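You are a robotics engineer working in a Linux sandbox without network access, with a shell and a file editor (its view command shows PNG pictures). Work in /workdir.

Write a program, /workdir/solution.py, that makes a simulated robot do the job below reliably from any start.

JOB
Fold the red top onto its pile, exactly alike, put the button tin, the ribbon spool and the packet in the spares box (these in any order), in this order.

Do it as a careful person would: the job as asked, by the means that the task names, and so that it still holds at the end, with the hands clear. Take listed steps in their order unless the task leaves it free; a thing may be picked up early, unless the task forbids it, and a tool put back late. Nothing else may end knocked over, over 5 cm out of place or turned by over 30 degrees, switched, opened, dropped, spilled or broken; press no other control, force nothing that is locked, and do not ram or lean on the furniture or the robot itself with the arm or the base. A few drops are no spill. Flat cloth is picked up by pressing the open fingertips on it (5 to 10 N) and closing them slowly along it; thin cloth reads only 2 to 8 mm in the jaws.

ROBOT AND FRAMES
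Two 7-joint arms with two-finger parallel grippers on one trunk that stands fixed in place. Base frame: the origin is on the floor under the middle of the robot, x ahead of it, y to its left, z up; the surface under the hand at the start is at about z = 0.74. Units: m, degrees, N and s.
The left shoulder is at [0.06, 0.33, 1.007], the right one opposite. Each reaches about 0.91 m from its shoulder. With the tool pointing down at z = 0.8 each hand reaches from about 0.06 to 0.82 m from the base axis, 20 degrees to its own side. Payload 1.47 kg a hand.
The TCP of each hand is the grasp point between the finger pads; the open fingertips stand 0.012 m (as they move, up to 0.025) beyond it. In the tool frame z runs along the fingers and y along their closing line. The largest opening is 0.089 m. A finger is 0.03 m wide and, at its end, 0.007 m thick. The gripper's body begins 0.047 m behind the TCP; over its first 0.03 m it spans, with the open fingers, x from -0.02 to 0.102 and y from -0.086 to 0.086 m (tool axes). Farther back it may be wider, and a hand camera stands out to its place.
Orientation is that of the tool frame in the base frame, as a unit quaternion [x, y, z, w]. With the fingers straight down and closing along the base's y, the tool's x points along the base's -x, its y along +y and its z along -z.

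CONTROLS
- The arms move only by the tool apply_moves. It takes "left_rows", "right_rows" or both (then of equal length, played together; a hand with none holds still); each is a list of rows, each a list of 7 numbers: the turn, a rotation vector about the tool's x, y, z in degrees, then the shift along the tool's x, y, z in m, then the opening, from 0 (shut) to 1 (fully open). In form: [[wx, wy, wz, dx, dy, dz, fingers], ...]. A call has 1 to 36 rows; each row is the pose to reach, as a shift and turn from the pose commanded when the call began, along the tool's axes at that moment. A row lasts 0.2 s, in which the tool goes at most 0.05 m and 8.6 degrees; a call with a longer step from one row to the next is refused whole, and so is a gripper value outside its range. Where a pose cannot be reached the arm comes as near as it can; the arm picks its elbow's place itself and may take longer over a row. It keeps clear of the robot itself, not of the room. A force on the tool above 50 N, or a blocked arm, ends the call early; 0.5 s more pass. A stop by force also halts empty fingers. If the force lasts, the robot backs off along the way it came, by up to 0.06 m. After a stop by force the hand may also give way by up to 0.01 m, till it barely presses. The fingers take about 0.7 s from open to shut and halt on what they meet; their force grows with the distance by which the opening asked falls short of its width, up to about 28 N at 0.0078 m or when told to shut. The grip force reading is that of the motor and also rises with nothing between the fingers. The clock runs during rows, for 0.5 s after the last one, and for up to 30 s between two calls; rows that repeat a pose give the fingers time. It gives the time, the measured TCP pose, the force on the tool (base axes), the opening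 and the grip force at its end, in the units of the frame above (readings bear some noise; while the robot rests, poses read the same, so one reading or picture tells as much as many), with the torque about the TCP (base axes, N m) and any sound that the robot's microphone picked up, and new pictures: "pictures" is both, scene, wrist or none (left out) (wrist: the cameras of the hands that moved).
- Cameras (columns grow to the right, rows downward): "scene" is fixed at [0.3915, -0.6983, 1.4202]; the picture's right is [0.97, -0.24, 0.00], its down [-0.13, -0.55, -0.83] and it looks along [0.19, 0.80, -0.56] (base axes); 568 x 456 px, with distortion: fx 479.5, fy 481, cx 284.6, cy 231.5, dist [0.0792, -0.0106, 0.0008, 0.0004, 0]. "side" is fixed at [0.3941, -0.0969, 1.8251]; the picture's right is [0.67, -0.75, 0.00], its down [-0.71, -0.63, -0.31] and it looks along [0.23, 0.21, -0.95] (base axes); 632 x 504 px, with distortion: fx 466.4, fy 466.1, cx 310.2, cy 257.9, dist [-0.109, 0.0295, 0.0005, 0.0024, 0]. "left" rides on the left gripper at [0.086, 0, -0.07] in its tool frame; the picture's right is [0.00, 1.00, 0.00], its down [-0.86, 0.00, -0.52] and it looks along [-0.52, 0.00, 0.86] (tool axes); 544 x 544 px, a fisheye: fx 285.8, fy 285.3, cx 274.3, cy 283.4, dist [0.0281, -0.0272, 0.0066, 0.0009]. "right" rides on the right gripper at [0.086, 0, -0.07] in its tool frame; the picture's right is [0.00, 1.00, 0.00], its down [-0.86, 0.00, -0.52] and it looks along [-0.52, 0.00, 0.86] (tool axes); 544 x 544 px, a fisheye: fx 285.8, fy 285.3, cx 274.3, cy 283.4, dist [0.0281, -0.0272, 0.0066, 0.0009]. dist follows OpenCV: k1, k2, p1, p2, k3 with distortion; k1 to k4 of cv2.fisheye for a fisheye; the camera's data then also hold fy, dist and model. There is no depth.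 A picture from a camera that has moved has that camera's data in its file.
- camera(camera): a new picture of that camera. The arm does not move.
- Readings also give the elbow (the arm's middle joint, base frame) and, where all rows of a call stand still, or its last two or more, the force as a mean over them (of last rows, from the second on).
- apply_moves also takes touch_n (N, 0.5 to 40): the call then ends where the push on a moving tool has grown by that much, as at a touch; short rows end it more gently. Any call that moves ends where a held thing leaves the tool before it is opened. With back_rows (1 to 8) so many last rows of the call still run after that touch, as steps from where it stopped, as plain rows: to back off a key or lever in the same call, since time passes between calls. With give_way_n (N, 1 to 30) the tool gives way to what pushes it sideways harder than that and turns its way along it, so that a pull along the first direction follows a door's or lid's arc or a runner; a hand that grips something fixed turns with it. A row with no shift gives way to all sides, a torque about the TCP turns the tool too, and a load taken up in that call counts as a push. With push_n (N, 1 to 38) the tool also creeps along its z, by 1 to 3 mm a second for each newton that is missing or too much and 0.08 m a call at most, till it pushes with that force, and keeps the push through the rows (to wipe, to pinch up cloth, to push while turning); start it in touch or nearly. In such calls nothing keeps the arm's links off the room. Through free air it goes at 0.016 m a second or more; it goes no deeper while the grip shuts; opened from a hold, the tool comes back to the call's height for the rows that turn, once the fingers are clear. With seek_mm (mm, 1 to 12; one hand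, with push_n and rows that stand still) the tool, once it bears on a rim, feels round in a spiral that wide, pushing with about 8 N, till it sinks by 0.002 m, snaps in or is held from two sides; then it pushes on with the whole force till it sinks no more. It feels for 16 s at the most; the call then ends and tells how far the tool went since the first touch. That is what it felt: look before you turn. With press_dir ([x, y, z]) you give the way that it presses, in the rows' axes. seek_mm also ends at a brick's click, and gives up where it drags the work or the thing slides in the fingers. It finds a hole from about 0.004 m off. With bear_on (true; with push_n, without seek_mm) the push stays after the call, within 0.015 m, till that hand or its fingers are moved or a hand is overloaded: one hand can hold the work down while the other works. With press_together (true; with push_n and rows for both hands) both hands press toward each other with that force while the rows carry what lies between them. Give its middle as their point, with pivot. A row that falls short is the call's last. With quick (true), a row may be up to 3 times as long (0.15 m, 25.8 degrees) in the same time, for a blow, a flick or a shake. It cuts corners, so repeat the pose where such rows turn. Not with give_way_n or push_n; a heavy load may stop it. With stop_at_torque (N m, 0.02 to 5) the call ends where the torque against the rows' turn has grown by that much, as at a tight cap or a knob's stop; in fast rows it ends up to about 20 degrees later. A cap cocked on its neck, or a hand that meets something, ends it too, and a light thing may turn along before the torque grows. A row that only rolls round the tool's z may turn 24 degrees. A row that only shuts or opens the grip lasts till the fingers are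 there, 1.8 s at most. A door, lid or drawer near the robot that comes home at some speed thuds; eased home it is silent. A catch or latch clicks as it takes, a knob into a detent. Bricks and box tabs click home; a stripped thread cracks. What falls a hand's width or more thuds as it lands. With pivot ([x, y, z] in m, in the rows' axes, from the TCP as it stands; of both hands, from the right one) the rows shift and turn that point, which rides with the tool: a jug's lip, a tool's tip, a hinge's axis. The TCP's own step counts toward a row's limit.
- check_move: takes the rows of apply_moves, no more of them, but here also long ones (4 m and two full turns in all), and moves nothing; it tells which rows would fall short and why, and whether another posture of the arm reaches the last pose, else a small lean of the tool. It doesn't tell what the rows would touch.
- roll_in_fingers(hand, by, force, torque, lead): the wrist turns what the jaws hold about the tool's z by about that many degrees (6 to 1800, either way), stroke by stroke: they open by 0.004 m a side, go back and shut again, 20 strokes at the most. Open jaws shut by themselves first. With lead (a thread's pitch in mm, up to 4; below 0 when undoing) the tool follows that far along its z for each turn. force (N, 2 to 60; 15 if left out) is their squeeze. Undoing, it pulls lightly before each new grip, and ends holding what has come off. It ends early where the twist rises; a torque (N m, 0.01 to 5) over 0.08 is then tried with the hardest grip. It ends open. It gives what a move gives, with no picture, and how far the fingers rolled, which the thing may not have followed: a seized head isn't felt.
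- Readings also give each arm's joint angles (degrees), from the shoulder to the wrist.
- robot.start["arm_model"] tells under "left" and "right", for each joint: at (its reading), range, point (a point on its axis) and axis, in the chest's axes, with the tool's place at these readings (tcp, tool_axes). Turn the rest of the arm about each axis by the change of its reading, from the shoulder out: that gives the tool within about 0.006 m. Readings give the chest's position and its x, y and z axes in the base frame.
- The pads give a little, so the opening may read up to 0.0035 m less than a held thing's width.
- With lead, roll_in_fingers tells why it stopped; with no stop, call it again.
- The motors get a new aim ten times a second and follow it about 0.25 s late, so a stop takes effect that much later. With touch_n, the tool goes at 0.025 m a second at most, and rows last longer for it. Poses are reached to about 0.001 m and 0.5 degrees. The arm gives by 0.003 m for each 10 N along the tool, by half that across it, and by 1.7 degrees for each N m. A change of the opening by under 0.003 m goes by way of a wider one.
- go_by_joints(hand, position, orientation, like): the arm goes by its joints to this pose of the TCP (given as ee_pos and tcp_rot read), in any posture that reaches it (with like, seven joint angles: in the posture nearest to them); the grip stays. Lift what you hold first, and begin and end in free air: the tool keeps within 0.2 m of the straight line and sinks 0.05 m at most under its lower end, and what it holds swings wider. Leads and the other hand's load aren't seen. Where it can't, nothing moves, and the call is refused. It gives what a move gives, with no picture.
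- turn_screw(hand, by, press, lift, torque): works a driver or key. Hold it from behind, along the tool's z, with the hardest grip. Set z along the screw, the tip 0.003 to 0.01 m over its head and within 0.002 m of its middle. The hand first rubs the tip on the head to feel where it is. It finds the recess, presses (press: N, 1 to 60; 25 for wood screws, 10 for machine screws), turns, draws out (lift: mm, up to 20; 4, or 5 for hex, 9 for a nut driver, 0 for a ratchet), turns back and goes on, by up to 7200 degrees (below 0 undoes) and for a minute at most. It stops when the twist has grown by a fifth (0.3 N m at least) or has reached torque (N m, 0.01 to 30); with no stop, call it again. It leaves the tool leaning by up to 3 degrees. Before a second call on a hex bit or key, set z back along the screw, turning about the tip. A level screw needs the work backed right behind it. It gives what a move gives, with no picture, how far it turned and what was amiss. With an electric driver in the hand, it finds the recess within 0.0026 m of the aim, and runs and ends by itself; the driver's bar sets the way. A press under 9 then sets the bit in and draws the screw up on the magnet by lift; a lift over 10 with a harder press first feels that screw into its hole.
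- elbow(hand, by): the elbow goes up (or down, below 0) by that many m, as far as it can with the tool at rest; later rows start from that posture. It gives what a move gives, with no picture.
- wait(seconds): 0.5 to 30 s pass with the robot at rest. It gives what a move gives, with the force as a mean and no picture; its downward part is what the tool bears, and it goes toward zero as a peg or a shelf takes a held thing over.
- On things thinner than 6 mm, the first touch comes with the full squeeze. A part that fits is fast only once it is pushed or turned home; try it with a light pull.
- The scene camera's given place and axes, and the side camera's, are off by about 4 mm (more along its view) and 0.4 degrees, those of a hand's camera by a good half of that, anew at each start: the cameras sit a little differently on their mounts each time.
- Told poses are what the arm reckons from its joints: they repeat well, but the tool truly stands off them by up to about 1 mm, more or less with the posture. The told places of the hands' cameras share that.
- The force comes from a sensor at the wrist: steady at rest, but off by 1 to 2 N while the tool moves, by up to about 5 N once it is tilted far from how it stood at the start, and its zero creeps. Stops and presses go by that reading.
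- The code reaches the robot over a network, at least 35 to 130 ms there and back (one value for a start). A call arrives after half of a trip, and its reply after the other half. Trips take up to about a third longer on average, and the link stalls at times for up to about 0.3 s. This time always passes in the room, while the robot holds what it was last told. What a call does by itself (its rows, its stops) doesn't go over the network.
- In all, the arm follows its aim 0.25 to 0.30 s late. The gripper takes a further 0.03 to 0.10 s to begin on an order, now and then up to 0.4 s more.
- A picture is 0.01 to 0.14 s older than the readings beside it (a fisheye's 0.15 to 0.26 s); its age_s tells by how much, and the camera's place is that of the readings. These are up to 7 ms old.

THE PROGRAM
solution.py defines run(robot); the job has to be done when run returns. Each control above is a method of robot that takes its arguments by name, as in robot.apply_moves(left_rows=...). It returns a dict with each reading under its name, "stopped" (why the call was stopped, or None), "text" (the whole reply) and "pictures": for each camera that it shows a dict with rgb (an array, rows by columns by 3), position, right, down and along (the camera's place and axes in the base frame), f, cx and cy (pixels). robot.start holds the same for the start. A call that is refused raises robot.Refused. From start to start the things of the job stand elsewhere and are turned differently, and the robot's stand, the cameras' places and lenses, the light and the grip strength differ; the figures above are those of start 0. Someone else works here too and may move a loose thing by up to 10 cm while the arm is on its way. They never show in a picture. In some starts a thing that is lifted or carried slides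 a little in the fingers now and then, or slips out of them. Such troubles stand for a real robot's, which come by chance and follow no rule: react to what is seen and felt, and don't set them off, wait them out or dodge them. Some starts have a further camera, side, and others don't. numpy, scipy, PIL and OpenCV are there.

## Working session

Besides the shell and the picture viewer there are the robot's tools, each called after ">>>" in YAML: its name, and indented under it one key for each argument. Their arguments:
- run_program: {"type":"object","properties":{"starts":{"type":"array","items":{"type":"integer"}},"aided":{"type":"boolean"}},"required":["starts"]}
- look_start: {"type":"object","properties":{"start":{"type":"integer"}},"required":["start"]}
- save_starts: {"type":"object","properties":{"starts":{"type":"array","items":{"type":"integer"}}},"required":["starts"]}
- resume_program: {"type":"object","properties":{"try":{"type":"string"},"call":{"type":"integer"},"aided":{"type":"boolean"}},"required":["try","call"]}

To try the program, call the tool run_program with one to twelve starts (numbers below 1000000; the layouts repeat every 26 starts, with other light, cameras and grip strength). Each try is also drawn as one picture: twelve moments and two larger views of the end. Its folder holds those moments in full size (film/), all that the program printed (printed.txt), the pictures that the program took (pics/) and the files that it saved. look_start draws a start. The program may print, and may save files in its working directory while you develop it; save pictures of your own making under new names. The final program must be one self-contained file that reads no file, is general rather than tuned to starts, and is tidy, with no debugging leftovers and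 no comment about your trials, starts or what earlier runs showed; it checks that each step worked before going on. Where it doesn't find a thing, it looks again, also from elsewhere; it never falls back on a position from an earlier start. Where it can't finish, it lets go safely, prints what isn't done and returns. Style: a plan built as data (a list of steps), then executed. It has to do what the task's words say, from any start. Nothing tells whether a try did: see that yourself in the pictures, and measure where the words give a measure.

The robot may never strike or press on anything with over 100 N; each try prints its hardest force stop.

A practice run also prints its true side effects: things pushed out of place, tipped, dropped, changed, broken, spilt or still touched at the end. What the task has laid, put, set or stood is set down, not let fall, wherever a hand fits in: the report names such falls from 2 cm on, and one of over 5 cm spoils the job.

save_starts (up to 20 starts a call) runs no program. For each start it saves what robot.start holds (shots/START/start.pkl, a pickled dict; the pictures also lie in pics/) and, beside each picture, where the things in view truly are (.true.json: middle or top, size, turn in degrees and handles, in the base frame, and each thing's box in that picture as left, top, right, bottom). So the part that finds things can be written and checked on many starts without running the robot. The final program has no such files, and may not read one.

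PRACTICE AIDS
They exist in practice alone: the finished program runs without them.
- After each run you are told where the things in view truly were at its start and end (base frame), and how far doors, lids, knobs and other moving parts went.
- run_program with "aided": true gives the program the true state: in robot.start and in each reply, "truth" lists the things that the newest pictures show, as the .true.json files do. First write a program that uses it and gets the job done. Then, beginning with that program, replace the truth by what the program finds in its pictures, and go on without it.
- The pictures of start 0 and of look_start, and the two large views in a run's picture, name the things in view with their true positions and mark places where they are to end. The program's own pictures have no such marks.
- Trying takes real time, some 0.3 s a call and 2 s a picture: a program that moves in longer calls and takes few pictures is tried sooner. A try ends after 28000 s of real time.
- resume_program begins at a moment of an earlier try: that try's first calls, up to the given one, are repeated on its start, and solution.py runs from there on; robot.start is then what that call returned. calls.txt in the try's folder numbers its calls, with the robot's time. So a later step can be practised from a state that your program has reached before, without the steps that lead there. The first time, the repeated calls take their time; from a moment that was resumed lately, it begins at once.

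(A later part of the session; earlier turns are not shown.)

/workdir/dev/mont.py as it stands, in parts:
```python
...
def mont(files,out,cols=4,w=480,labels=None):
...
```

View /workdir/dev/a.png

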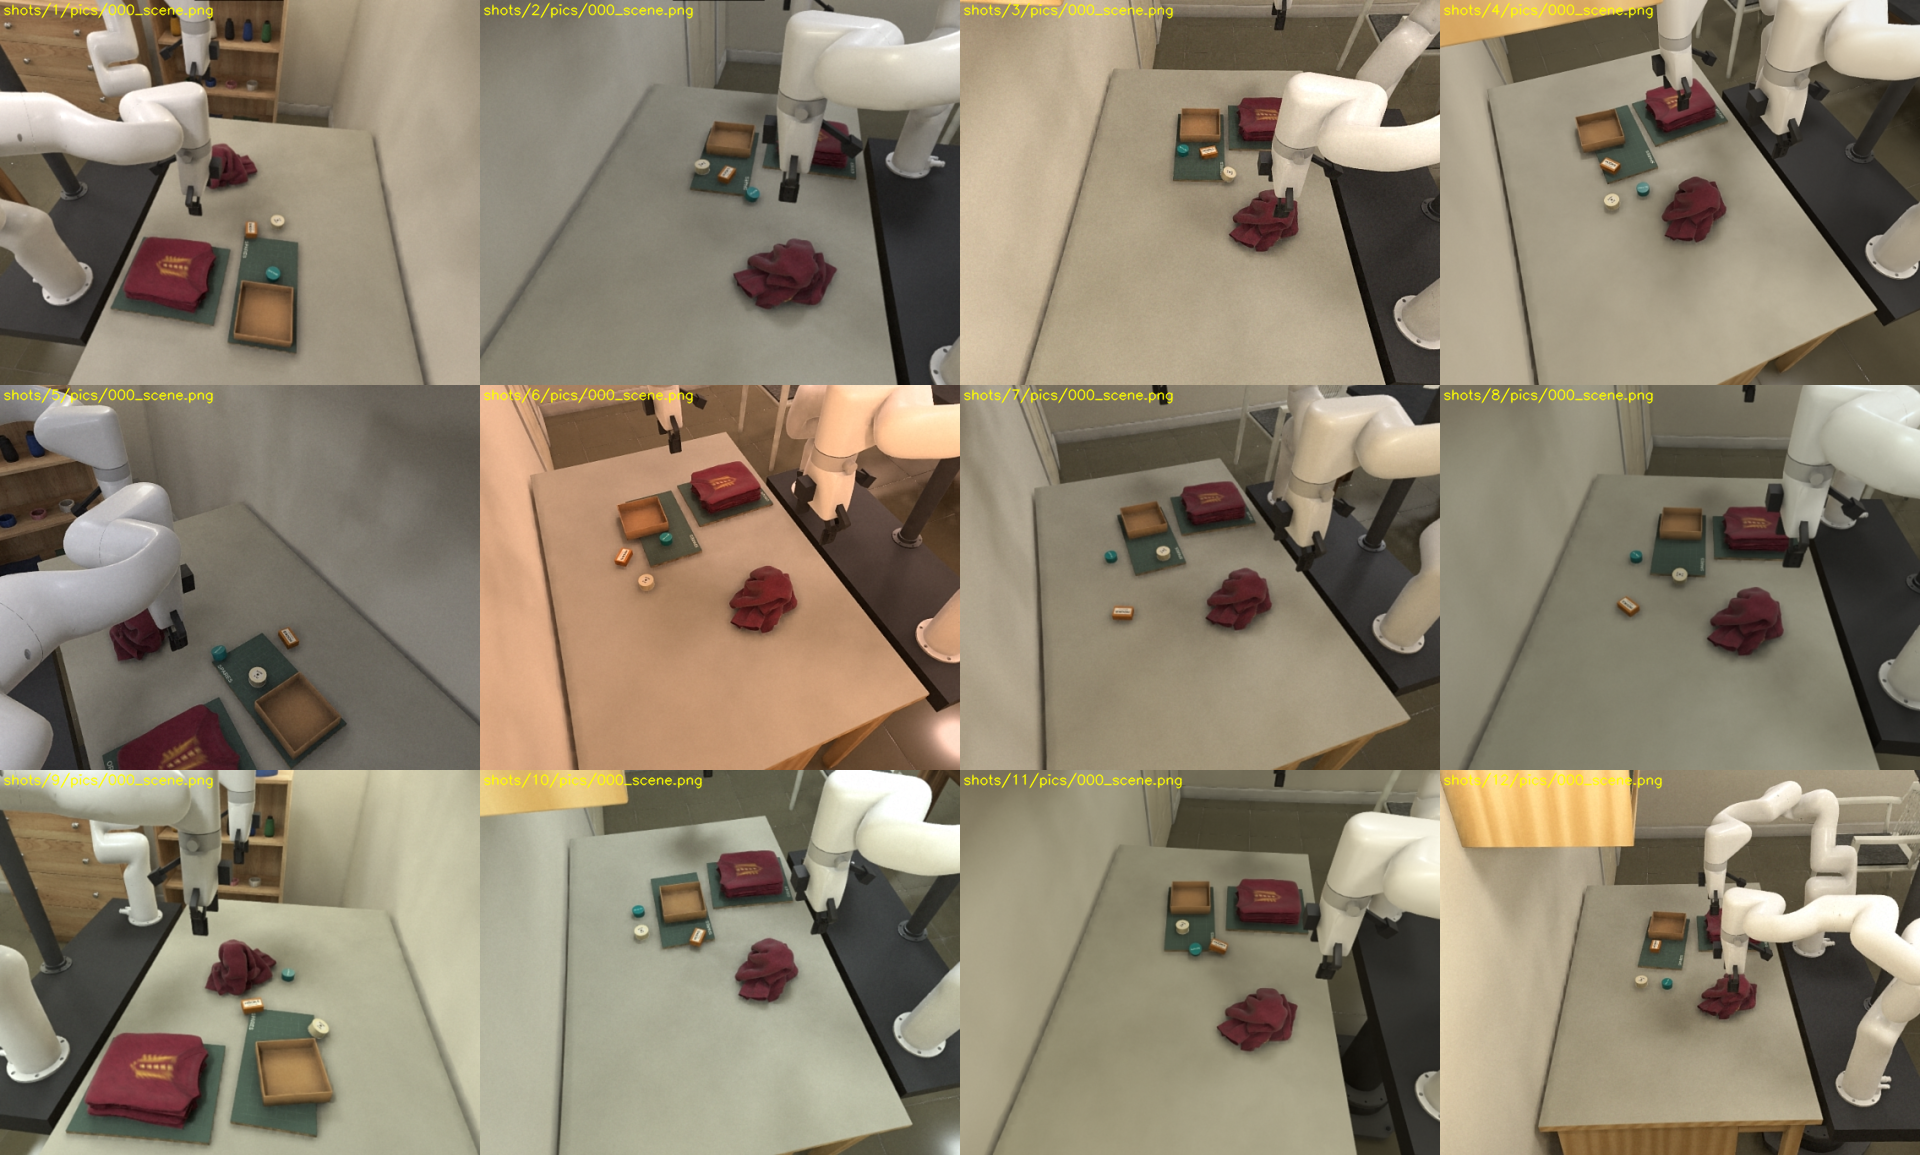

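View /workdir/dev/b.png

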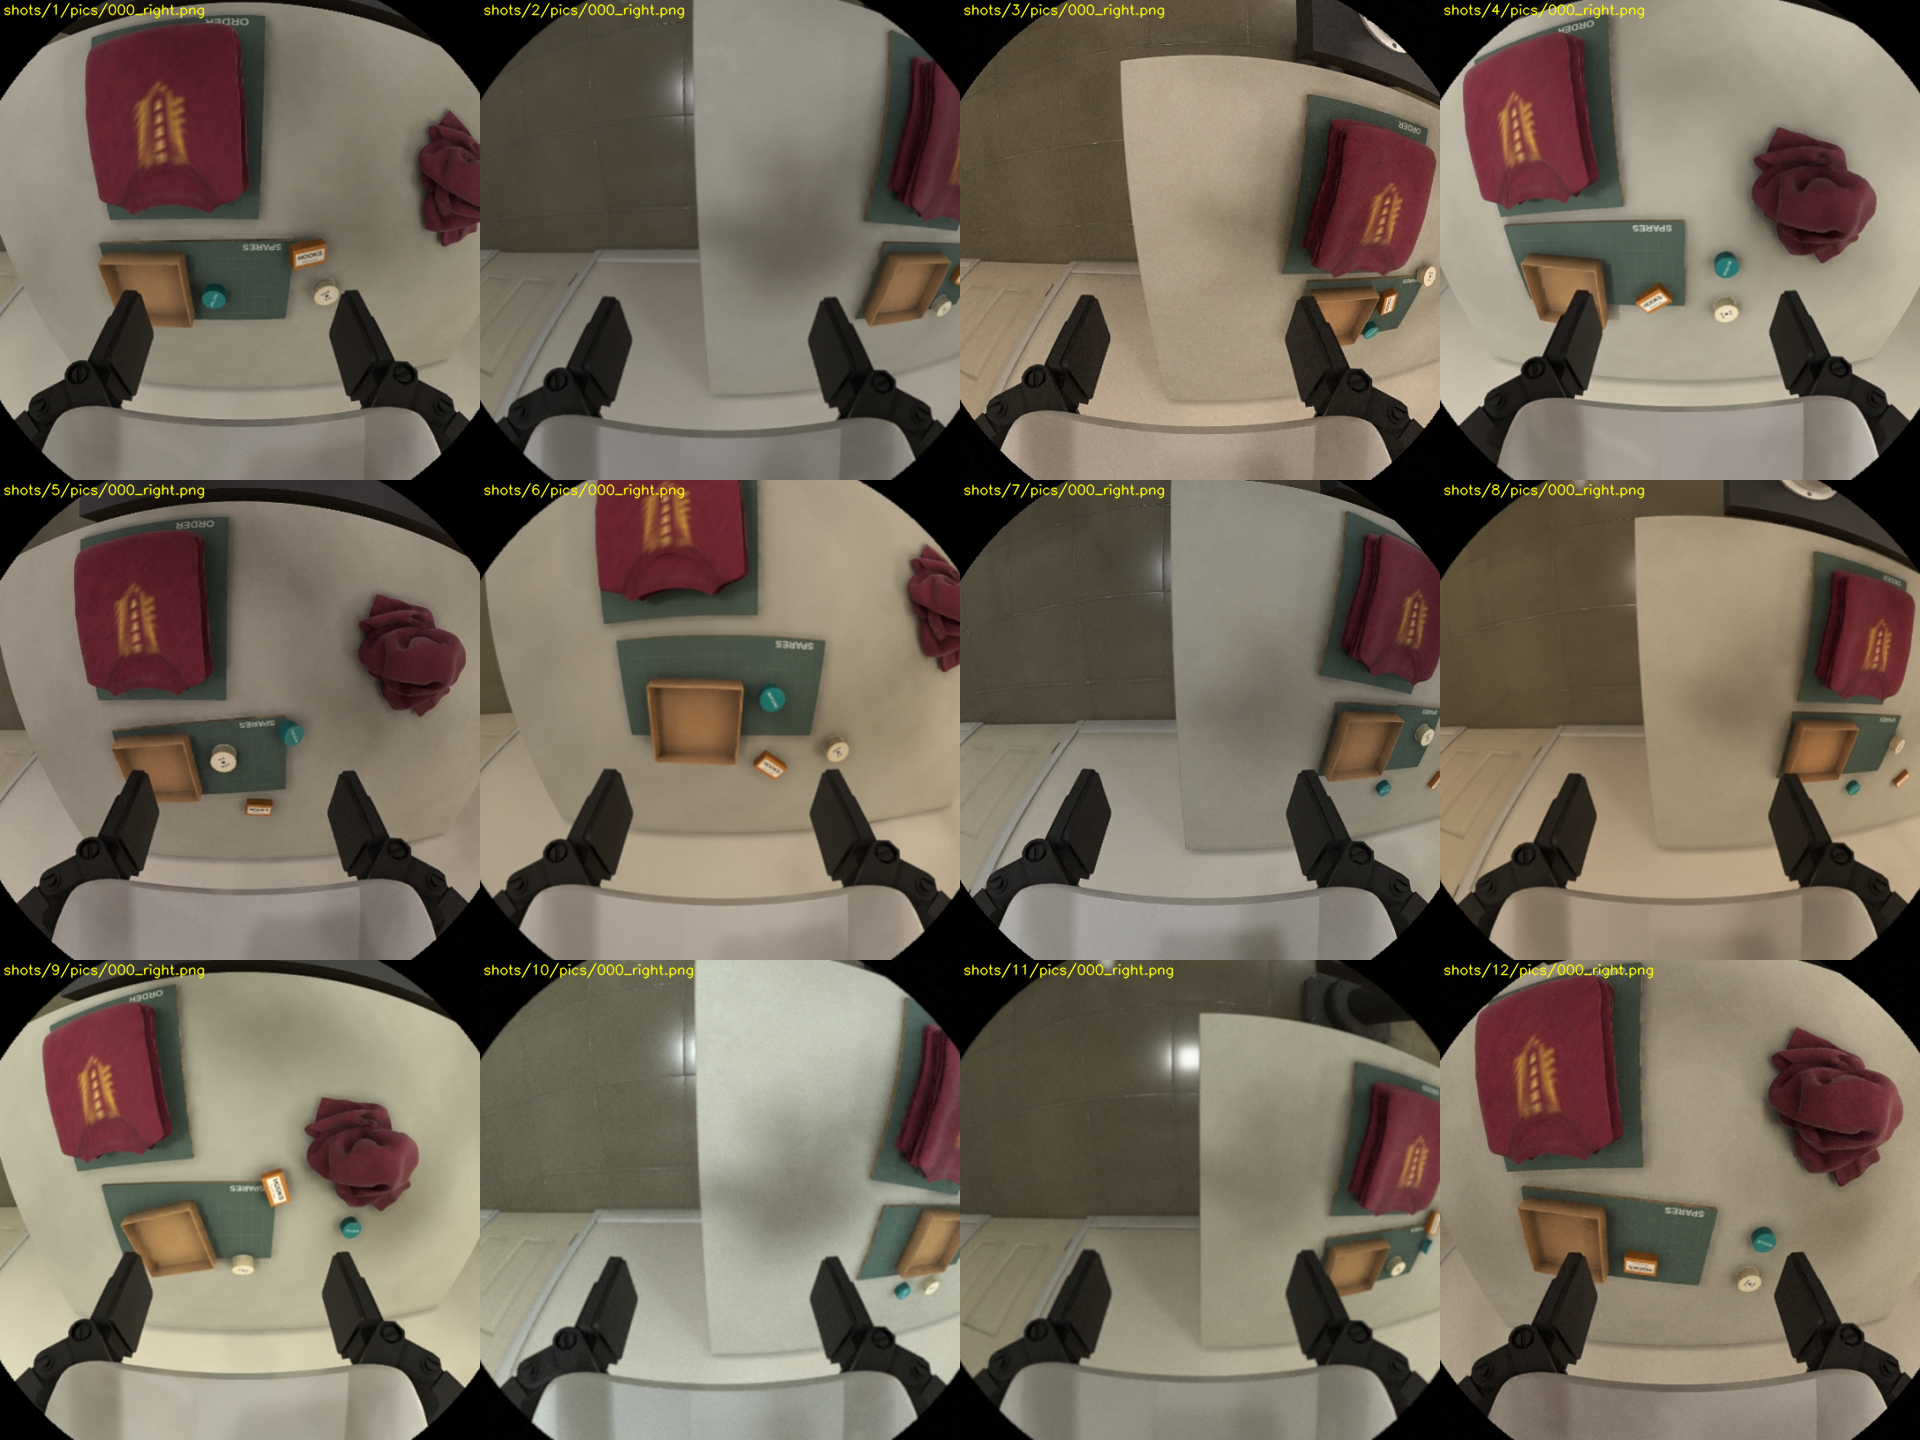

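```bash
cd /workdir && cat > dev/geo.py <<'E'
import numpy as np, cv2, json, pickle, glob
def project(pic, P):
    P=np.asarray(P,float); d=P-np.asarray(pic['position'])
    x=d@np.asarray(pic['right']); y=d@np.asarray(pic['down']); z=d@np.asarray(pic['along'])
    k=np.asarray(pic.get('dist',np.zeros(5))); fy=pic.get('fy',pic['f'])
    if pic.get('model')=='fisheye':
        r=np.hypot(x,y)+1e-12; t=np.arctan2(r,z); t2=t*t
        td=t*(1+t2*(k[0]+t2*(k[1]+t2*(k[2]+t2*k[3]))))
        u,v=td*x/r,td*y/r; ok=t<1.2
    else:
        ok=z>0.05; z=np.where(ok,z,1); a,b=x/z,y/z; r2=a*a+b*b; ok&=r2<1.2
        g=1+r2*(k[0]+r2*(k[1]+r2*k[4]))
        u=a*g+2*k[2]*a*b+k[3]*(r2+2*a*a); v=b*g+k[2]*(r2+2*b*b)+2*k[3]*a*b
    return np.stack([np.where(ok,pic['f']*u+pic['cx'],-9),np.where(ok,fy*v+pic['cy'],-9)],-1)
def ortho(pic,z=0.74,x0=0.0,x1=1.1,y0=-0.9,y1=0.9,res=0.003):
    X,Y=np.meshgrid(np.arange(x1,x0,-res),np.arange(y1,y0,-res),indexing='ij')
    uv=project(pic,np.stack([X,Y,np.full_like(X,z)],-1)).astype(np.float32)
    return cv2.remap(pic['rgb'],uv[...,0],uv[...,1],cv2.INTER_CUBIC)
def load(fn):
    p=json.load(open(fn[:-4]+'.json')); p['rgb']=cv2.imread(fn)[...,::-1].copy()
    for k in ('position','right','down','along','dist'):
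        if k in p: p[k]=np.array(p[k])
    return p
def truth(s):
    T={}
    for f in sorted(glob.glob(f'/workdir/shots/{s}/pics/*.true.json')):
        for t in json.load(open(f))['things']:
            T[(t['name'],str(t.get('centre')))]=t
    return list(T.values())
def start(s): return pickle.load(open(f'/workdir/shots/{s}/start.pkl','rb'))
def grid(im,x1,y1,res,step=0.1):
    im=np.ascontiguousarray(im)
    for x in np.arange(-1,1.5,step):
        r=int(round((x1-x)/res))
        if 0<=r<im.shape[0]: im[r,::4]=(255,255,0); cv2.putText(im,'%.2g'%round(x,2),(0,r),0,0.35,(255,255,0))
    for y in np.arange(-1,1.5,step):
        c=int(round((y1-y)/res))
        if 0<=c<im.shape[1]: im[::4,c]=(255,255,0); cv2.putText(im,'%.2g'%round(y,2),(c,im.shape[0]-3),0,0.3,(255,255,0))
    return im
E
cd dev && python3 -c "
from geo import *; from mont import mont
ims=[]
for s in range(26):
    d=start(s); T=truth(s)
    t=[t for t in T if t['name']=='red top'][0]
    c=np.array(t['centre']); n=np.array(t['neck'])-c; a=np.arctan2(n[1],n[0]); R=np.array([[np.cos(a),np.sin(a)],[-np.sin(a),np.cos(a)]])
    P=[t for t in T if t['name']=='folded red top']; P=max(P,key=lambda t:t['centre'][2])
    print(s,'side' in d['pictures'],c[:2],round(np.degrees(a)),t['top_z'],np.round((np.array(t['own_corners'])-c)[:,:2]@R.T,2).tolist(),P['centre'],P['yaw'],[ (t['name'][0],t['centre'][:2]) for t in T if t['name'] in('packet','button tin','ribbon spool')])
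    p=d['pictures'].get('side',d['pictures']['scene'])
    ims.append(grid(ortho(p,res=0.00375)[...,::-1],1.1,0.9,0.00375,0.2))
mont(ims,'a.png',4,480)
"
```

```text
0 True [0.368 0.094] 54 0.851 [[-0.08, -0.03], [-0.01, 0.0], [0.07, -0.08], [-0.07, 0.06]] [0.36, -0.321, 0.801] -90.0 [('b', [0.644, 0.014]), ('r', [0.545, -0.092]), ('p', [0.549, -0.222])]
1 True [0.404 0.18 ] 60 0.851 [[-0.08, -0.02], [-0.01, 0.0], [0.07, -0.08], [-0.07, 0.06]] [0.348, -0.272, 0.801] -91.0 [('b', [0.625, -0.229]), ('r', [0.624, -0.037]), ('p', [0.543, -0.081])]
2 True [0.399 0.162] 61 0.851 [[-0.08, -0.02], [-0.01, 0.0], [0.07, -0.08], [-0.07, 0.06]] [0.353, -0.352, 0.801] -92.0 [('b', [0.512, -0.096]), ('r', [0.675, -0.186]), ('p', [0.596, -0.166])]
3 True [0.403 0.052] 77 0.851 [[-0.08, -0.02], [-0.01, 0.0], [0.07, -0.08], [-0.07, 0.06]] [0.368, -0.356, 0.801] -90.0 [('b', [0.667, -0.219]), ('r', [0.515, -0.117]), ('p', [0.58, -0.212])]
4 True [ 0.48  -0.005] 75 0.851 [[-0.08, -0.02], [-0.01, 0.0], [0.07, -0.08], [-0.07, 0.06]] [0.365, -0.411, 0.801] -88.0 [('b', [0.6, -0.132]), ('r', [0.701, -0.123]), ('p', [0.667, -0.253])]
5 True [0.401 0.075] 80 0.851 [[-0.07, -0.03], [-0.01, 0.0], [0.07, -0.08], [-0.07, 0.06]] [0.351, -0.345, 0.801] -91.0 [('b', [0.549, -0.124]), ('r', [0.599, -0.239]), ('p', [0.743, -0.17])]
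6 True [0.425 0.044] 68 0.851 [[-0.08, -0.02], [-0.01, 0.0], [0.07, -0.08], [-0.07, 0.06]] [0.356, -0.426, 0.801] -89.0 [('b', [0.618, -0.281]), ('r', [0.723, -0.142]), ('p', [0.76, -0.267])]
7 True [0.421 0.094] 66 0.851 [[-0.08, -0.03], [-0.01, 0.0], [0.07, -0.08], [-0.07, 0.06]] [0.356, -0.349, 0.801] -95.0 [('b', [0.76, -0.208]), ('r', [0.594, -0.159]), ('p', [0.764, 0.033])]
8 True [0.408 0.176] 81 0.851 [[-0.07, -0.03], [-0.01, 0.0], [0.07, -0.08], [-0.07, 0.06]] [0.36, -0.203, 0.801] -89.0 [('b', [0.746, -0.072]), ('r', [0.602, 0.017]), ('p', [0.739, 0.139])]
9 True [0.469 0.046] 82 0.851 [[-0.08, -0.03], [-0.01, 0.0], [0.07, -0.08], [-0.07, 0.06]] [0.348, -0.36, 0.801] -87.0 [('b', [0.619, 0.054]), ('r', [0.703, -0.157]), ('p', [0.529, -0.103])]
10 True [0.393 0.055] 84 0.851 [[-0.08, -0.03], [-0.01, 0.0], [0.07, -0.08], [-0.07, 0.06]] [0.357, -0.333, 0.801] -95.0 [('b', [0.756, -0.261]), ('r', [0.753, -0.165]), ('p', [0.58, -0.105])]
11 True [0.49  0.163] 68 0.851 [[-0.07, -0.03], [-0.01, 0.0], [0.07, -0.08], [-0.07, 0.06]] [0.468, -0.305, 0.801] -89.0 [('b', [0.698, -0.075]), ('r', [0.752, -0.17]), ('p', [0.625, -0.097])]
12 True [ 0.397 -0.05 ] 72 0.851 [[-0.08, -0.03], [-0.01, 0.0], [0.07, -0.08], [-0.07, 0.06]] [0.354, -0.428, 0.801] -91.0 [('b', [0.62, -0.125]), ('r', [0.713, -0.136]), ('p', [0.663, -0.331])]
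13 True [0.489 0.168] 65 0.851 [[-0.07, -0.03], [-0.01, 0.0], [0.07, -0.08], [-0.07, 0.06]] [0.349, -0.29, 0.801] -87.0 [('b', [0.629, -0.088]), ('r', [0.756, -0.143]), ('p', [0.698, 0.013])]
14 True [0.418 0.098] 68 0.851 [[-0.08, -0.02], [-0.01, 0.0], [0.07, -0.08], [-0.07, 0.06]] [0.36, -0.397, 0.801] -85.0 [('b', [0.569, -0.209]), ('r', [0.597, -0.077]), ('p', [0.759, -0.215])]
15 True [ 0.424 -0.046] 80 0.851 [[-0.07, -0.03], [-0.01, 0.0], [0.07, -0.08], [-0.07, 0.06]] [0.407, -0.38, 0.801] -96.0 [('b', [0.762, -0.271]), ('r', [0.731, -0.153]), ('p', [0.612, -0.211])]
16 True [0.378 0.105] 66 0.851 [[-0.07, -0.03], [-0.01, 0.0], [0.07, -0.08], [-0.07, 0.06]] [0.357, -0.248, 0.801] -94.0 [('b', [0.753, -0.137]), ('r', [0.662, -0.126]), ('p', [0.659, 0.021])]
17 True [ 0.414 -0.004] 79 0.851 [[-0.07, -0.03], [-0.01, 0.0], [0.07, -0.08], [-0.07, 0.06]] [0.356, -0.35, 0.801] -96.0 [('b', [0.739, -0.281]), ('r', [0.691, -0.072]), ('p', [0.663, -0.268])]
18 True [0.473 0.103] 74 0.851 [[-0.08, -0.02], [-0.01, 0.0], [0.07, -0.08], [-0.07, 0.06]] [0.354, -0.312, 0.801] -89.0 [('b', [0.757, -0.121]), ('r', [0.489, -0.015]), ('p', [0.656, -0.035])]
19 True [0.398 0.151] 55 0.851 [[-0.08, -0.02], [-0.01, 0.0], [0.07, -0.08], [-0.07, 0.06]] [0.366, -0.332, 0.801] -87.0 [('b', [0.665, -0.097]), ('r', [0.763, -0.2]), ('p', [0.648, -0.212])]
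20 True [0.452 0.167] 72 0.851 [[-0.08, -0.03], [-0.01, 0.0], [0.07, -0.08], [-0.07, 0.06]] [0.361, -0.304, 0.801] -90.0 [('b', [0.702, -0.037]), ('r', [0.649, -0.165]), ('p', [0.576, -0.018])]
21 True [0.418 0.149] 50 0.851 [[-0.08, -0.03], [-0.01, 0.0], [0.07, -0.08], [-0.07, 0.06]] [0.347, -0.366, 0.801] -89.0 [('b', [0.629, -0.068]), ('r', [0.494, -0.044]), ('p', [0.691, 0.025])]
22 True [0.387 0.24 ] 62 0.851 [[-0.08, -0.02], [-0.01, 0.0], [0.07, -0.08], [-0.07, 0.06]] [0.353, -0.245, 0.801] -92.0 [('b', [0.592, 0.121]), ('r', [0.739, -0.068]), ('p', [0.5, -0.038])]
23 True [0.422 0.071] 63 0.851 [[-0.08, -0.03], [-0.01, 0.0], [0.07, -0.08], [-0.07, 0.06]] [0.347, -0.351, 0.801] -90.0 [('b', [0.754, -0.09]), ('r', [0.699, 0.053]), ('p', [0.605, -0.213])]Traceback (most recent call last):
  File "<string>", line 8, in <module>
    P=[t for t in T if t['name']=='folded red top']; P=max(P,key=lambda t:t['centre'][2])
                                                       ~~~^^^^^^^^^^^^^^^^^^^^^^^^^^^^^^^
ValueError: max() iterable argument is empty
```

View /workdir/dev/a.png

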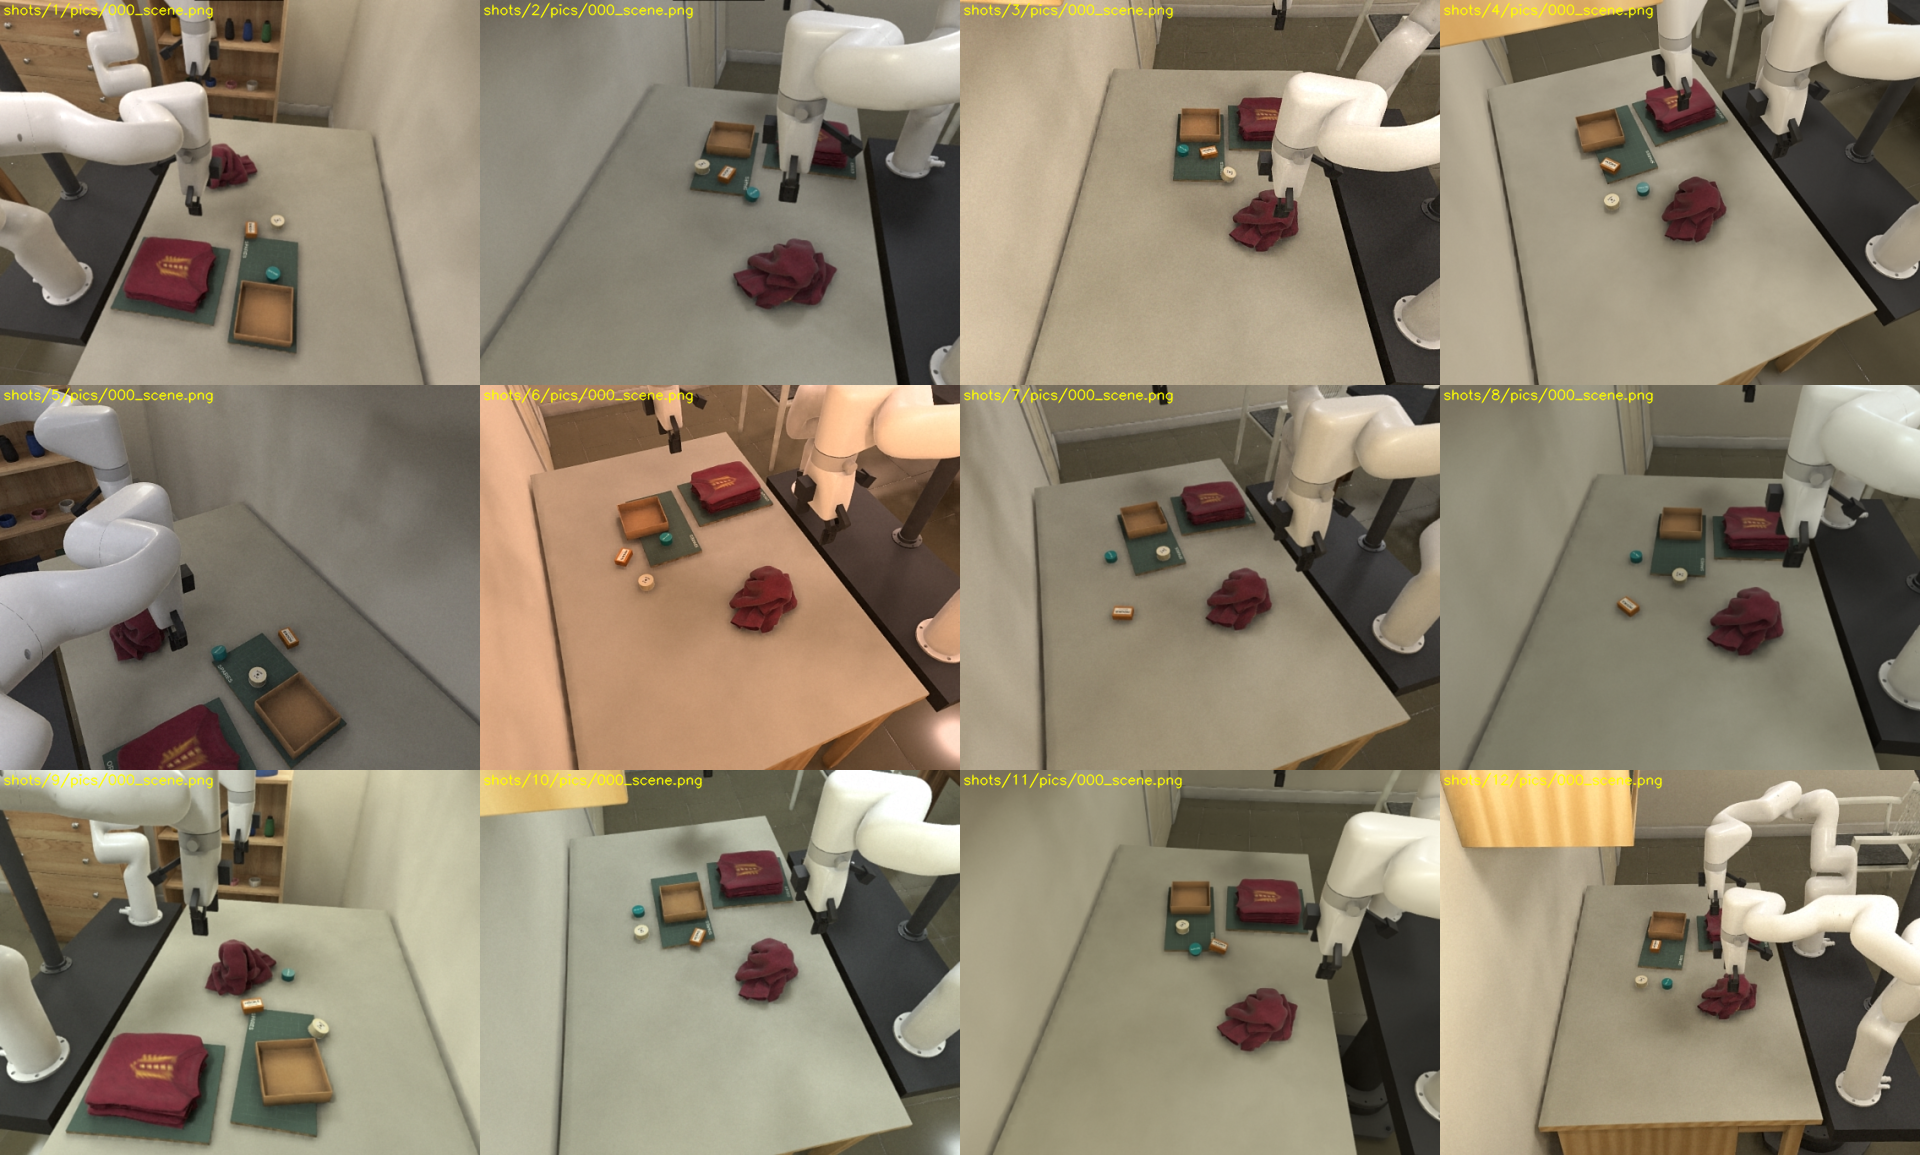

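```bash
cd /workdir/dev && python3 -c "
from geo import *; from mont import mont
ims=[]
for s in range(26):
    d=start(s); T=truth(s)
    if s>=24: print(list(d['pictures']),[(t['name'],t.get('centre')) for t in T])
    p=d['pictures'].get('side',d['pictures']['scene'])
    ims.append(grid(ortho(p,res=0.0045)[...,::-1],1.1,0.9,0.0045,0.2))
mont(ims,'a.png',5,400)
"
```

```text
['scene', 'right', 'left', 'side'] [('red top', [0.377, 0.241, 0.772]), ('button tin', [0.742, -0.161, 0.75]), ('spares box', None), ('ribbon spool', [0.632, -0.018, 0.761]), ('packet', [0.526, -0.009, 0.759])]
['scene', 'right', 'left', 'side'] [('red top', [0.402, 0.092, 0.772]), ('button tin', [0.685, 0.059, 0.75]), ('spares box', None), ('ribbon spool', [0.751, -0.153, 0.752]), ('packet', [0.557, -0.079, 0.756]), ('folded red top', [0.35, -0.323, 0.801]), ('folded red top', [0.358, -0.314, 0.78]), ('folded red top', [0.353, -0.322, 0.759]), ('order board', [0.35, -0.322, 0.744]), ('spares board', [0.608, -0.252, 0.744]), ('spares box', [0.609, -0.332, 0.766])]
```

View /workdir/dev/a.png

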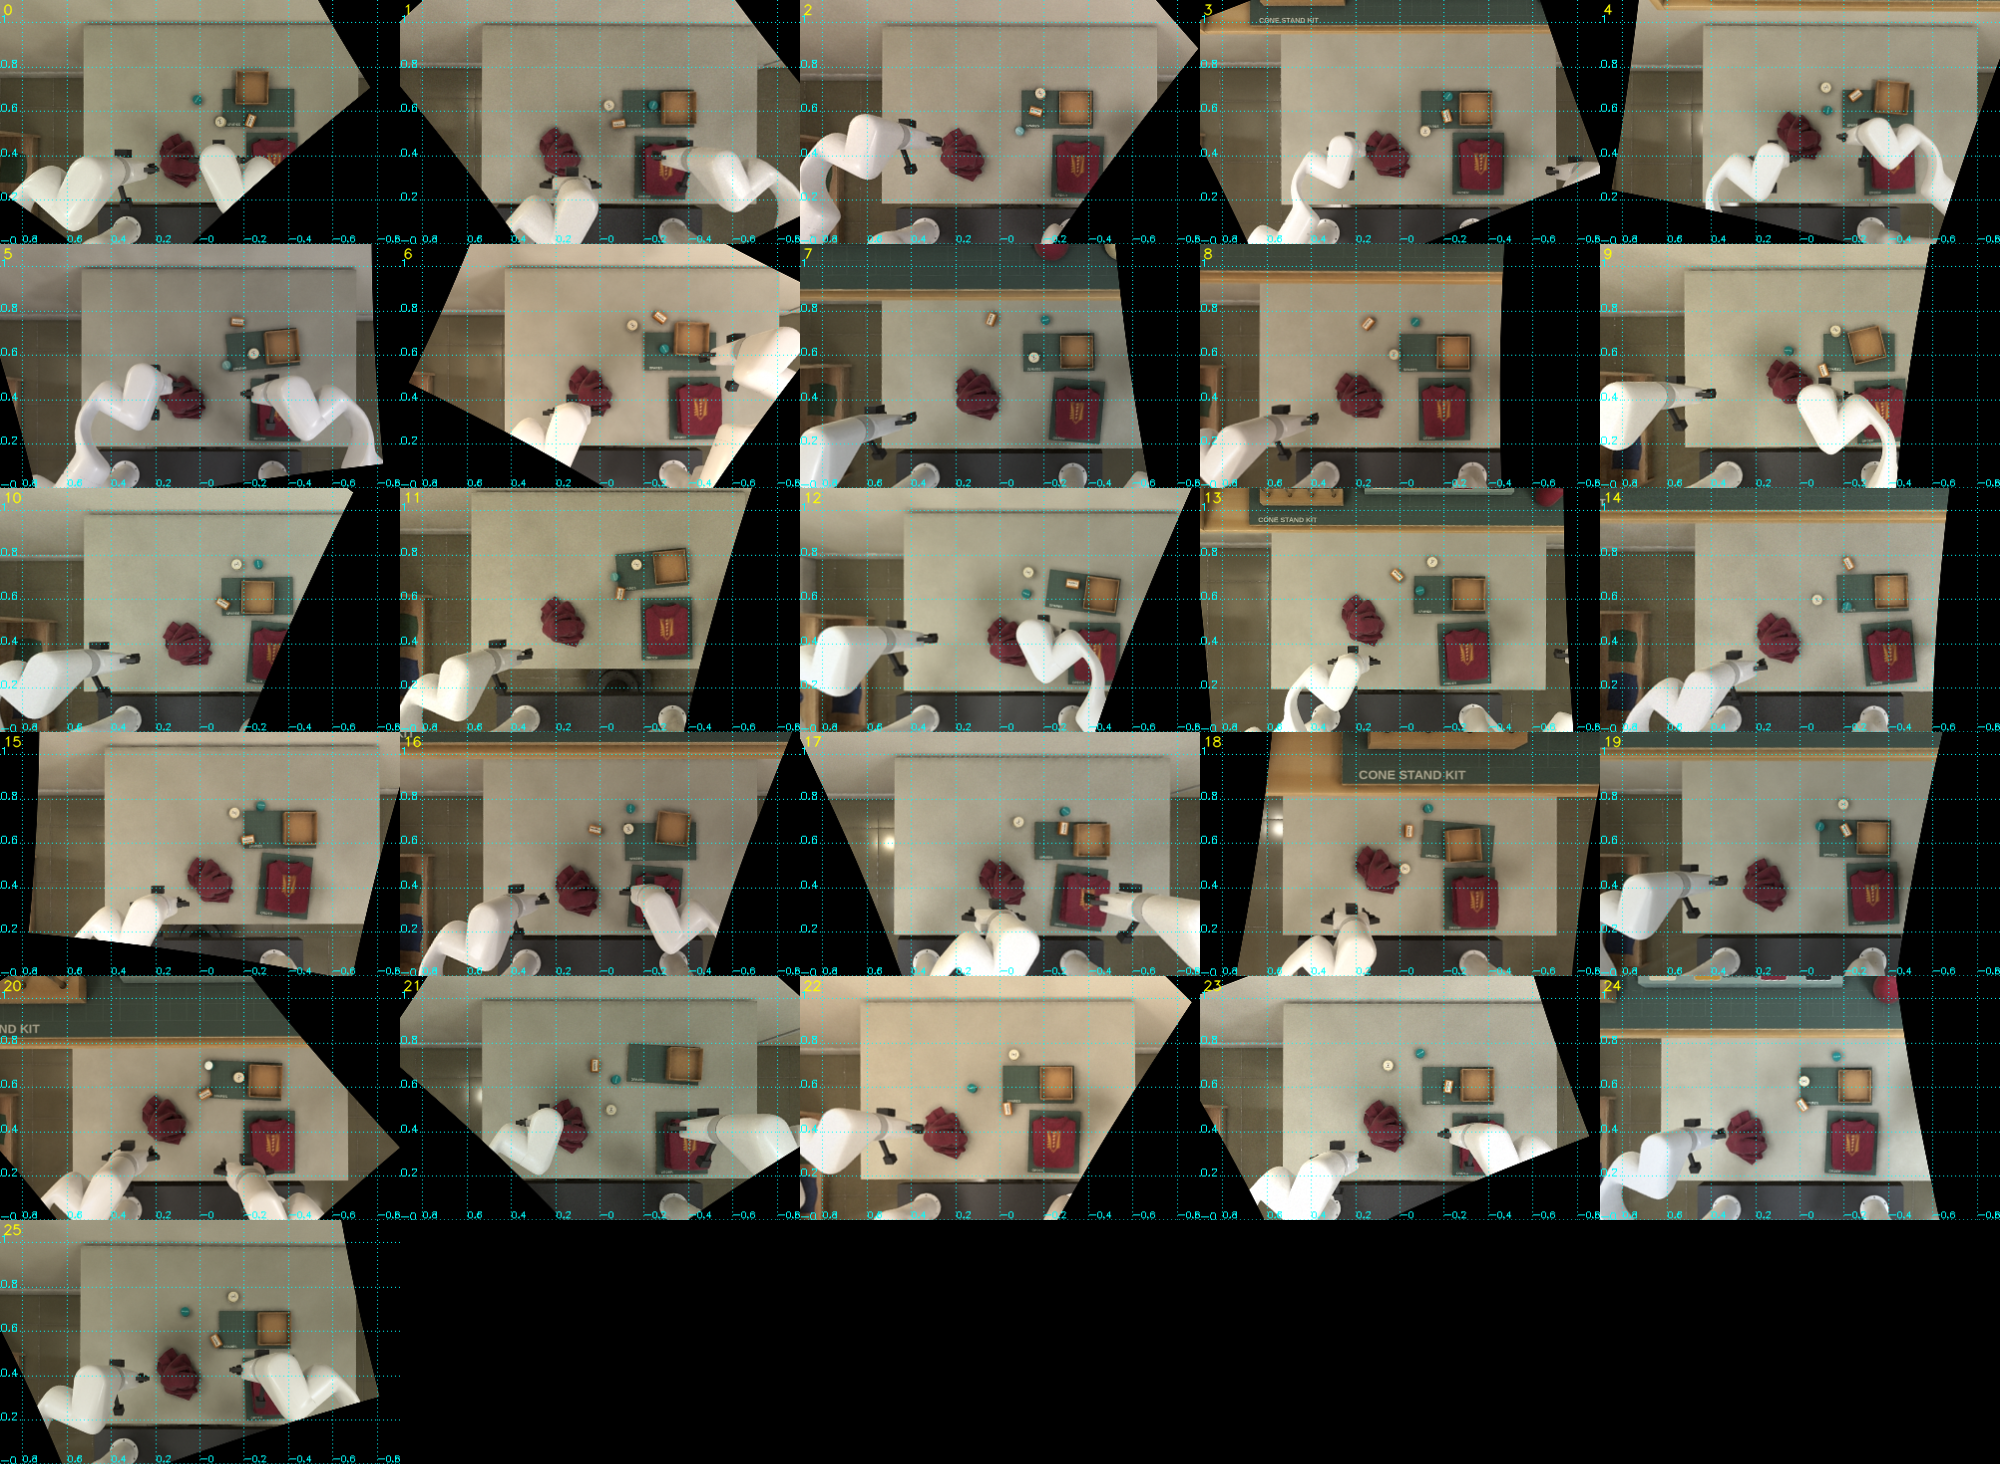

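```bash
cd /workdir && cat > dev/lib.py <<'E'
import math, time, json, pickle
import numpy as np, cv2
from scipy.spatial.transform import Rotation as Rot, Slerp
HANDS=('left','right')
DOWN=Rot.from_quat([0,1,0,0])
def orient(yaw=0.0,lean=0.0,toward=0.0):
    """Fingers down, turned by yaw; then the fingertips lean by `lean` degrees toward the heading `toward`."""
    a=math.radians(toward)
    return Rot.from_rotvec(math.radians(lean)*np.array([math.sin(a),-math.cos(a),0]))*Rot.from_euler('z',yaw,degrees=True)*DOWN
class Arms:
    def __init__(s,robot):
        s.robot=robot; s.last=robot.start; s.pos={}; s.rot={}; s.grip={}; s.t0=time.time()
        for h in HANDS:
            s.sync(h); s.grip[h]=min(1.0,s.last[h+'_gripper_width']/0.089) if s.last[h+'_finger_force']<5 else 0.0
    def sync(s,h):
        s.pos[h]=np.array(s.last[h+'_ee_pos']); s.rot[h]=Rot.from_quat(s.last[h+'_tcp_rot'])
    def play(s,tracks,**kw):
        n=len(next(iter(tracks.values())))
        for a in range(0,n,36):
            args={}
            for h,tr in tracks.items():
                inv=s.rot[h].inv()
                args[h+'_rows']=[[*map(float,(inv*r).as_rotvec(degrees=True)),*map(float,inv.apply(p-s.pos[h])),float(np.clip(g,0,1))] for p,r,g in tr[a:a+36]]
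            k=dict(kw)
            if a+36<n: k.pop('pictures',None)
            s.last=s.robot.apply_moves(**args,**k)
            for h,tr in tracks.items():
                p,r,g=tr[a:a+36][-1]; s.grip[h]=g
                err=np.linalg.norm(p-s.last[h+'_ee_pos'])
                if s.last['stopped'] or 'push_n' in kw or err>0.01:
                    s.sync(h)
                    if err>0.01 and 'touch_n' not in kw and 'push_n' not in kw: print('  off',h,round(err,3),s.last['stopped'], s.last['text'][:300])
                else: s.pos[h],s.rot[h]=p,r
            if s.last['stopped']: break
        return s.last
    def path(s,ways,speed=0.22,turn=40.0,**kw):
        """ways: list of {hand:(pos,rot,grip)}; None keeps."""
        hands={h for w in ways for h in w if h in HANDS}
        cur={h:(s.pos[h],s.rot[h],s.grip[h]) for h in hands}; tracks={h:[] for h in hands}
        for w in ways:
            goal={}; n=w.get('rows',1)
            for h in hands:
                g=tuple(w.get(h,()))+(None,)*3
                goal[h]=(cur[h][0] if g[0] is None else np.array(g[0],float),cur[h][1] if g[1] is None else g[1],cur[h][2] if g[2] is None else g[2])
                n=max(n,math.ceil(np.linalg.norm(goal[h][0]-cur[h][0])/(0.2*w.get('speed',speed))-1e-6),math.ceil(np.degrees((cur[h][1].inv()*goal[h][1]).magnitude())/(0.2*turn)-1e-6))
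            for h in hands:
                rv=(cur[h][1].inv()*goal[h][1]).as_rotvec()
                for i in range(1,n+1):
                    t=i/n
                    tracks[h].append((cur[h][0]+t*(goal[h][0]-cur[h][0]),cur[h][1]*Rot.from_rotvec(t*rv),cur[h][2]+t*(goal[h][2]-cur[h][2])))
            cur=goal
        return s.play(tracks,**kw)
    def go(s,h,pos=None,rot=None,grip=None,rows=1,**kw):
        return s.path([{h:(pos,rot,grip),'rows':rows}],**kw)
    def rep(s,tag=''):
        r=s.last
        print(f"[{tag}] t={r['time']:.1f} real={time.time()-s.t0:.0f} stop={r['stopped']}",*[f"{h[0]}: {r[h+'_ee_pos']} F{r[h+'_wrist_force']} w={r[h+'_gripper_width']} f={r[h+'_finger_force']}" for h in HANDS])
    def snap(s,cam):
        r=s.robot.camera(camera=cam)
        s.truth=r.get('truth')
        return r['pictures'][cam]
    def top(s):
        T=s.truth
        if isinstance(T,dict): T=T.get('things',T)
        for t in T or []:
            if t['name']=='red top': return t
E
cat > dev/mk.sh <<'E'
#!/bin/bash
cat /workdir/dev/lib.py "$@" > /workdir/solution.py
E
chmod +x dev/mk.sh
cat > dev/e1.py <<'E'
def run(robot):
    A=Arms(robot)
    print(robot.start.get('truth'))
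    print([m for m in dir(robot) if not m.startswith('_')])
    A.path([{'left':([0.35,0.094,0.96],orient(0,31,180)),'right':([0.33,-0.32,0.97],orient(0,31,180))}],pictures='wrist'); A.rep('look')
    print(A.last['text'])
    A.path([{'left':([0.368,0.11,0.90],orient(0)),'right':([0.36,-0.32,1.0],orient(0))}]); A.rep()
    A.go('left',[0.368,0.11,0.80]); A.rep()
    A.go('left',grip=0,rows=5); A.rep()
    A.go('left',[0.42,0.15,1.25],pictures='both'); A.rep()
    print(A.last['text']); print(A.last.get('truth'))
    A.go('right',[0.42,-0.2,1.0],orient(90,50,90),pictures='both'); A.rep()
    A.snap('side'); print(A.top())
E
dev/mk.sh dev/e1.py
```

```text
(no output)
```

>>> run_program:
  starts: [0]
  aided: true

```text
start 0: the program ran to its end; ended at 14 s after 7 calls; force stops 0; side effects: red top is still touched; picture: runs/003_start0/film.png
truly, at the start (base frame, m): red top middle [0.368, 0.094, 0.772], its own corners (two of the hem, then the upper outer ends) [[0.345, 0.018, 0.741], [0.362, 0.089, 0.741], [0.478, 0.106, 0.741], [0.277, 0.07, 0.741]], the middle of its top edge [0.419, 0.165, 0.745], 21% lying open; button tin middle [0.644, 0.014, 0.75], turned -33.0 degrees; spares box top [0.692, -0.228, 0.753], turned 179.0 degrees; ribbon spool middle [0.545, -0.092, 0.759], turned -64.0 degrees; packet middle [0.549, -0.222, 0.759], turned -20.0 degrees; folded red top middle [0.36, -0.321, 0.801], turned -90.0 degrees; folded red top middle [0.368, -0.315, 0.78], turned -89.0 degrees; folded red top middle [0.36, -0.323, 0.759], turned -91.0 degrees; order board middle [0.36, -0.32, 0.744], turned -90.0 degrees; spares board middle [0.61, -0.26, 0.744], turned -90.0 degrees
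truly, at the end (base frame, m): red top middle [0.423, 0.141, 1.175], its own corners (two of the hem, then the upper outer ends) [[0.419, 0.098, 1.091], [0.419, 0.139, 1.145], [0.514, 0.169, 1.123], [0.372, 0.132, 1.015]], the middle of its top edge [0.461, 0.19, 1.125], 13% lying open; button tin middle [0.644, 0.014, 0.75], turned -33.0 degrees; spares box top [0.692, -0.228, 0.753], turned 179.0 degrees; ribbon spool middle [0.545, -0.092, 0.759], turned -64.0 degrees; packet middle [0.549, -0.222, 0.759], turned -20.0 degrees; folded red top middle [0.36, -0.321, 0.801], turned -90.0 degrees; folded red top middle [0.368, -0.315, 0.78], turned -89.0 degrees; folded red top middle [0.36, -0.323, 0.759], turned -91.0 degrees; order board middle [0.36, -0.32, 0.744], turned -90.0 degrees; spares board middle [0.61, -0.26, 0.744], turned -90.0 degrees; spares box middle [0.692, -0.228, 0.766], turned 179.0 degrees
, 'centre': [0.423, 0.141, 1.175], 'corners': [[0.521, 0.119, 1.171], [0.484, 0.207, 1.189], [0.359, 0.165, 1.232], [0.372, 0.057, 1.079]], 'top_z': 1.276, 'own_corners': [[0.421, 0.1, 1.091], [0.418, 0.139, 1.145], [0.515, 0.168, 1.124], [0.371, 0.133, 1.015]], 'lies_open': 0.13, 'neck': [0.46, 0.19, 1.124]}, {'name': 'button tin', 'centre': [0.644, 0.014, 0.75], 'size': [0.04, 0.04, 0.021], 'yaw': -33.0, 'tilt': 0, 'foot_top_z': [0.74, 0.761]}, {'name': 'spares box', 'top': [0.692, -0.228, 0.753], 'size': [0.132, 0.132], 'yaw': 179.0}, {'name': 'ribbon spool', 'centre': [0.545, -0.092, 0.759], 'size': [0.044, 0.044, 0.024], 'yaw': -64.0, 'tilt': 20, 'foot_top_z': [0.737, 0.78]}, {'name': 'packet', 'centre': [0.549, -0.222, 0.759], 'size': [0.055, 0.035, 0.02], 'yaw': -20.0, 'tilt': 0, 'foot_top_z': [0.749, 0.769]}, {'name': 'folded red top', 'centre': [0.36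, -0.321, 0.801], 'size': [0.189, 0.229, 0.021], 'yaw': -90.0, 'tilt': 0, 'foot_top_z': [0.791, 0.811]}, {'name': 'folded red top', 'centre': [0.368, -0.315, 0.78], 'size': [0.189, 0.229, 0.021], 'yaw': -89.0, 'tilt': 0, 'foot_top_z': [0.767, 0.792]}, {'name': 'folded red top', 'centre': [0.36, -0.323, 0.759], 'size': [0.189, 0.229, 0.021], 'yaw': -91.0, 'tilt': 0, 'foot_top_z': [0.747, 0.771]}, {'name': 'order board', 'centre': [0.36, -0.32, 0.744], 'size': [0.23, 0.28, 0.009], 'yaw': -90.0, 'tilt': 0, 'foot_top_z': [0.74, 0.749]}, {'name': 'spares board', 'centre': [0.61, -0.26, 0.744], 'size': [0.32, 0.17, 0.009], 'yaw': -90.0, 'tilt': 0, 'foot_top_z': [0.74, 0.749]}, {'name': 'spares box', 'centre': [0.692, -0.228, 0.766], 'size': [0.14, 0.14, 0.035], 'yaw': 179.0, 'tilt': 0, 'foot_top_z': [0.749, 0.784]}]
  off right 0.042 None time: 14.0
left_ee_pos: [0.4195, 0.1501, 1.2497]
left_tcp_rot: [0.0, 1.0, 0.0, 0.001]
left_wrist_force: [-0.7, 0.0, -0.7]
left_wrist_torque: [-0.01, -0.1, -0.03]
left_gripper_width: 0.014
left_finger_force: 26.9
left_joint angles: [62.1, -4.6, -32.4, 73.1, -2.7, 110.7, -151.1]
left_elbow: [0.0939, 0
[] t=14.0 real=105 stop=None l: [0.4195, 0.1501, 1.2497] F[-0.7, 0.0, -0.7] w=0.014 f=26.9 r: [0.4006, -0.2368, 1.0009] F[0.2, -0.4, -0.1] w=0.0888 f=0.1
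{'name': 'red top', 'centre': [0.423, 0.141, 1.176], 'corners': [[0.521, 0.118, 1.171], [0.483, 0.208, 1.19], [0.359, 0.165, 1.232], [0.372, 0.056, 1.08]], 'top_z': 1.276, 'own_corners': [[0.42, 0.099, 1.091], [0.419, 0.139, 1.145], [0.514, 0.169, 1.123], [0.372, 0.132, 1.015]], 'lies_open': 0.13, 'neck': [0.461, 0.19, 1.125]}
```

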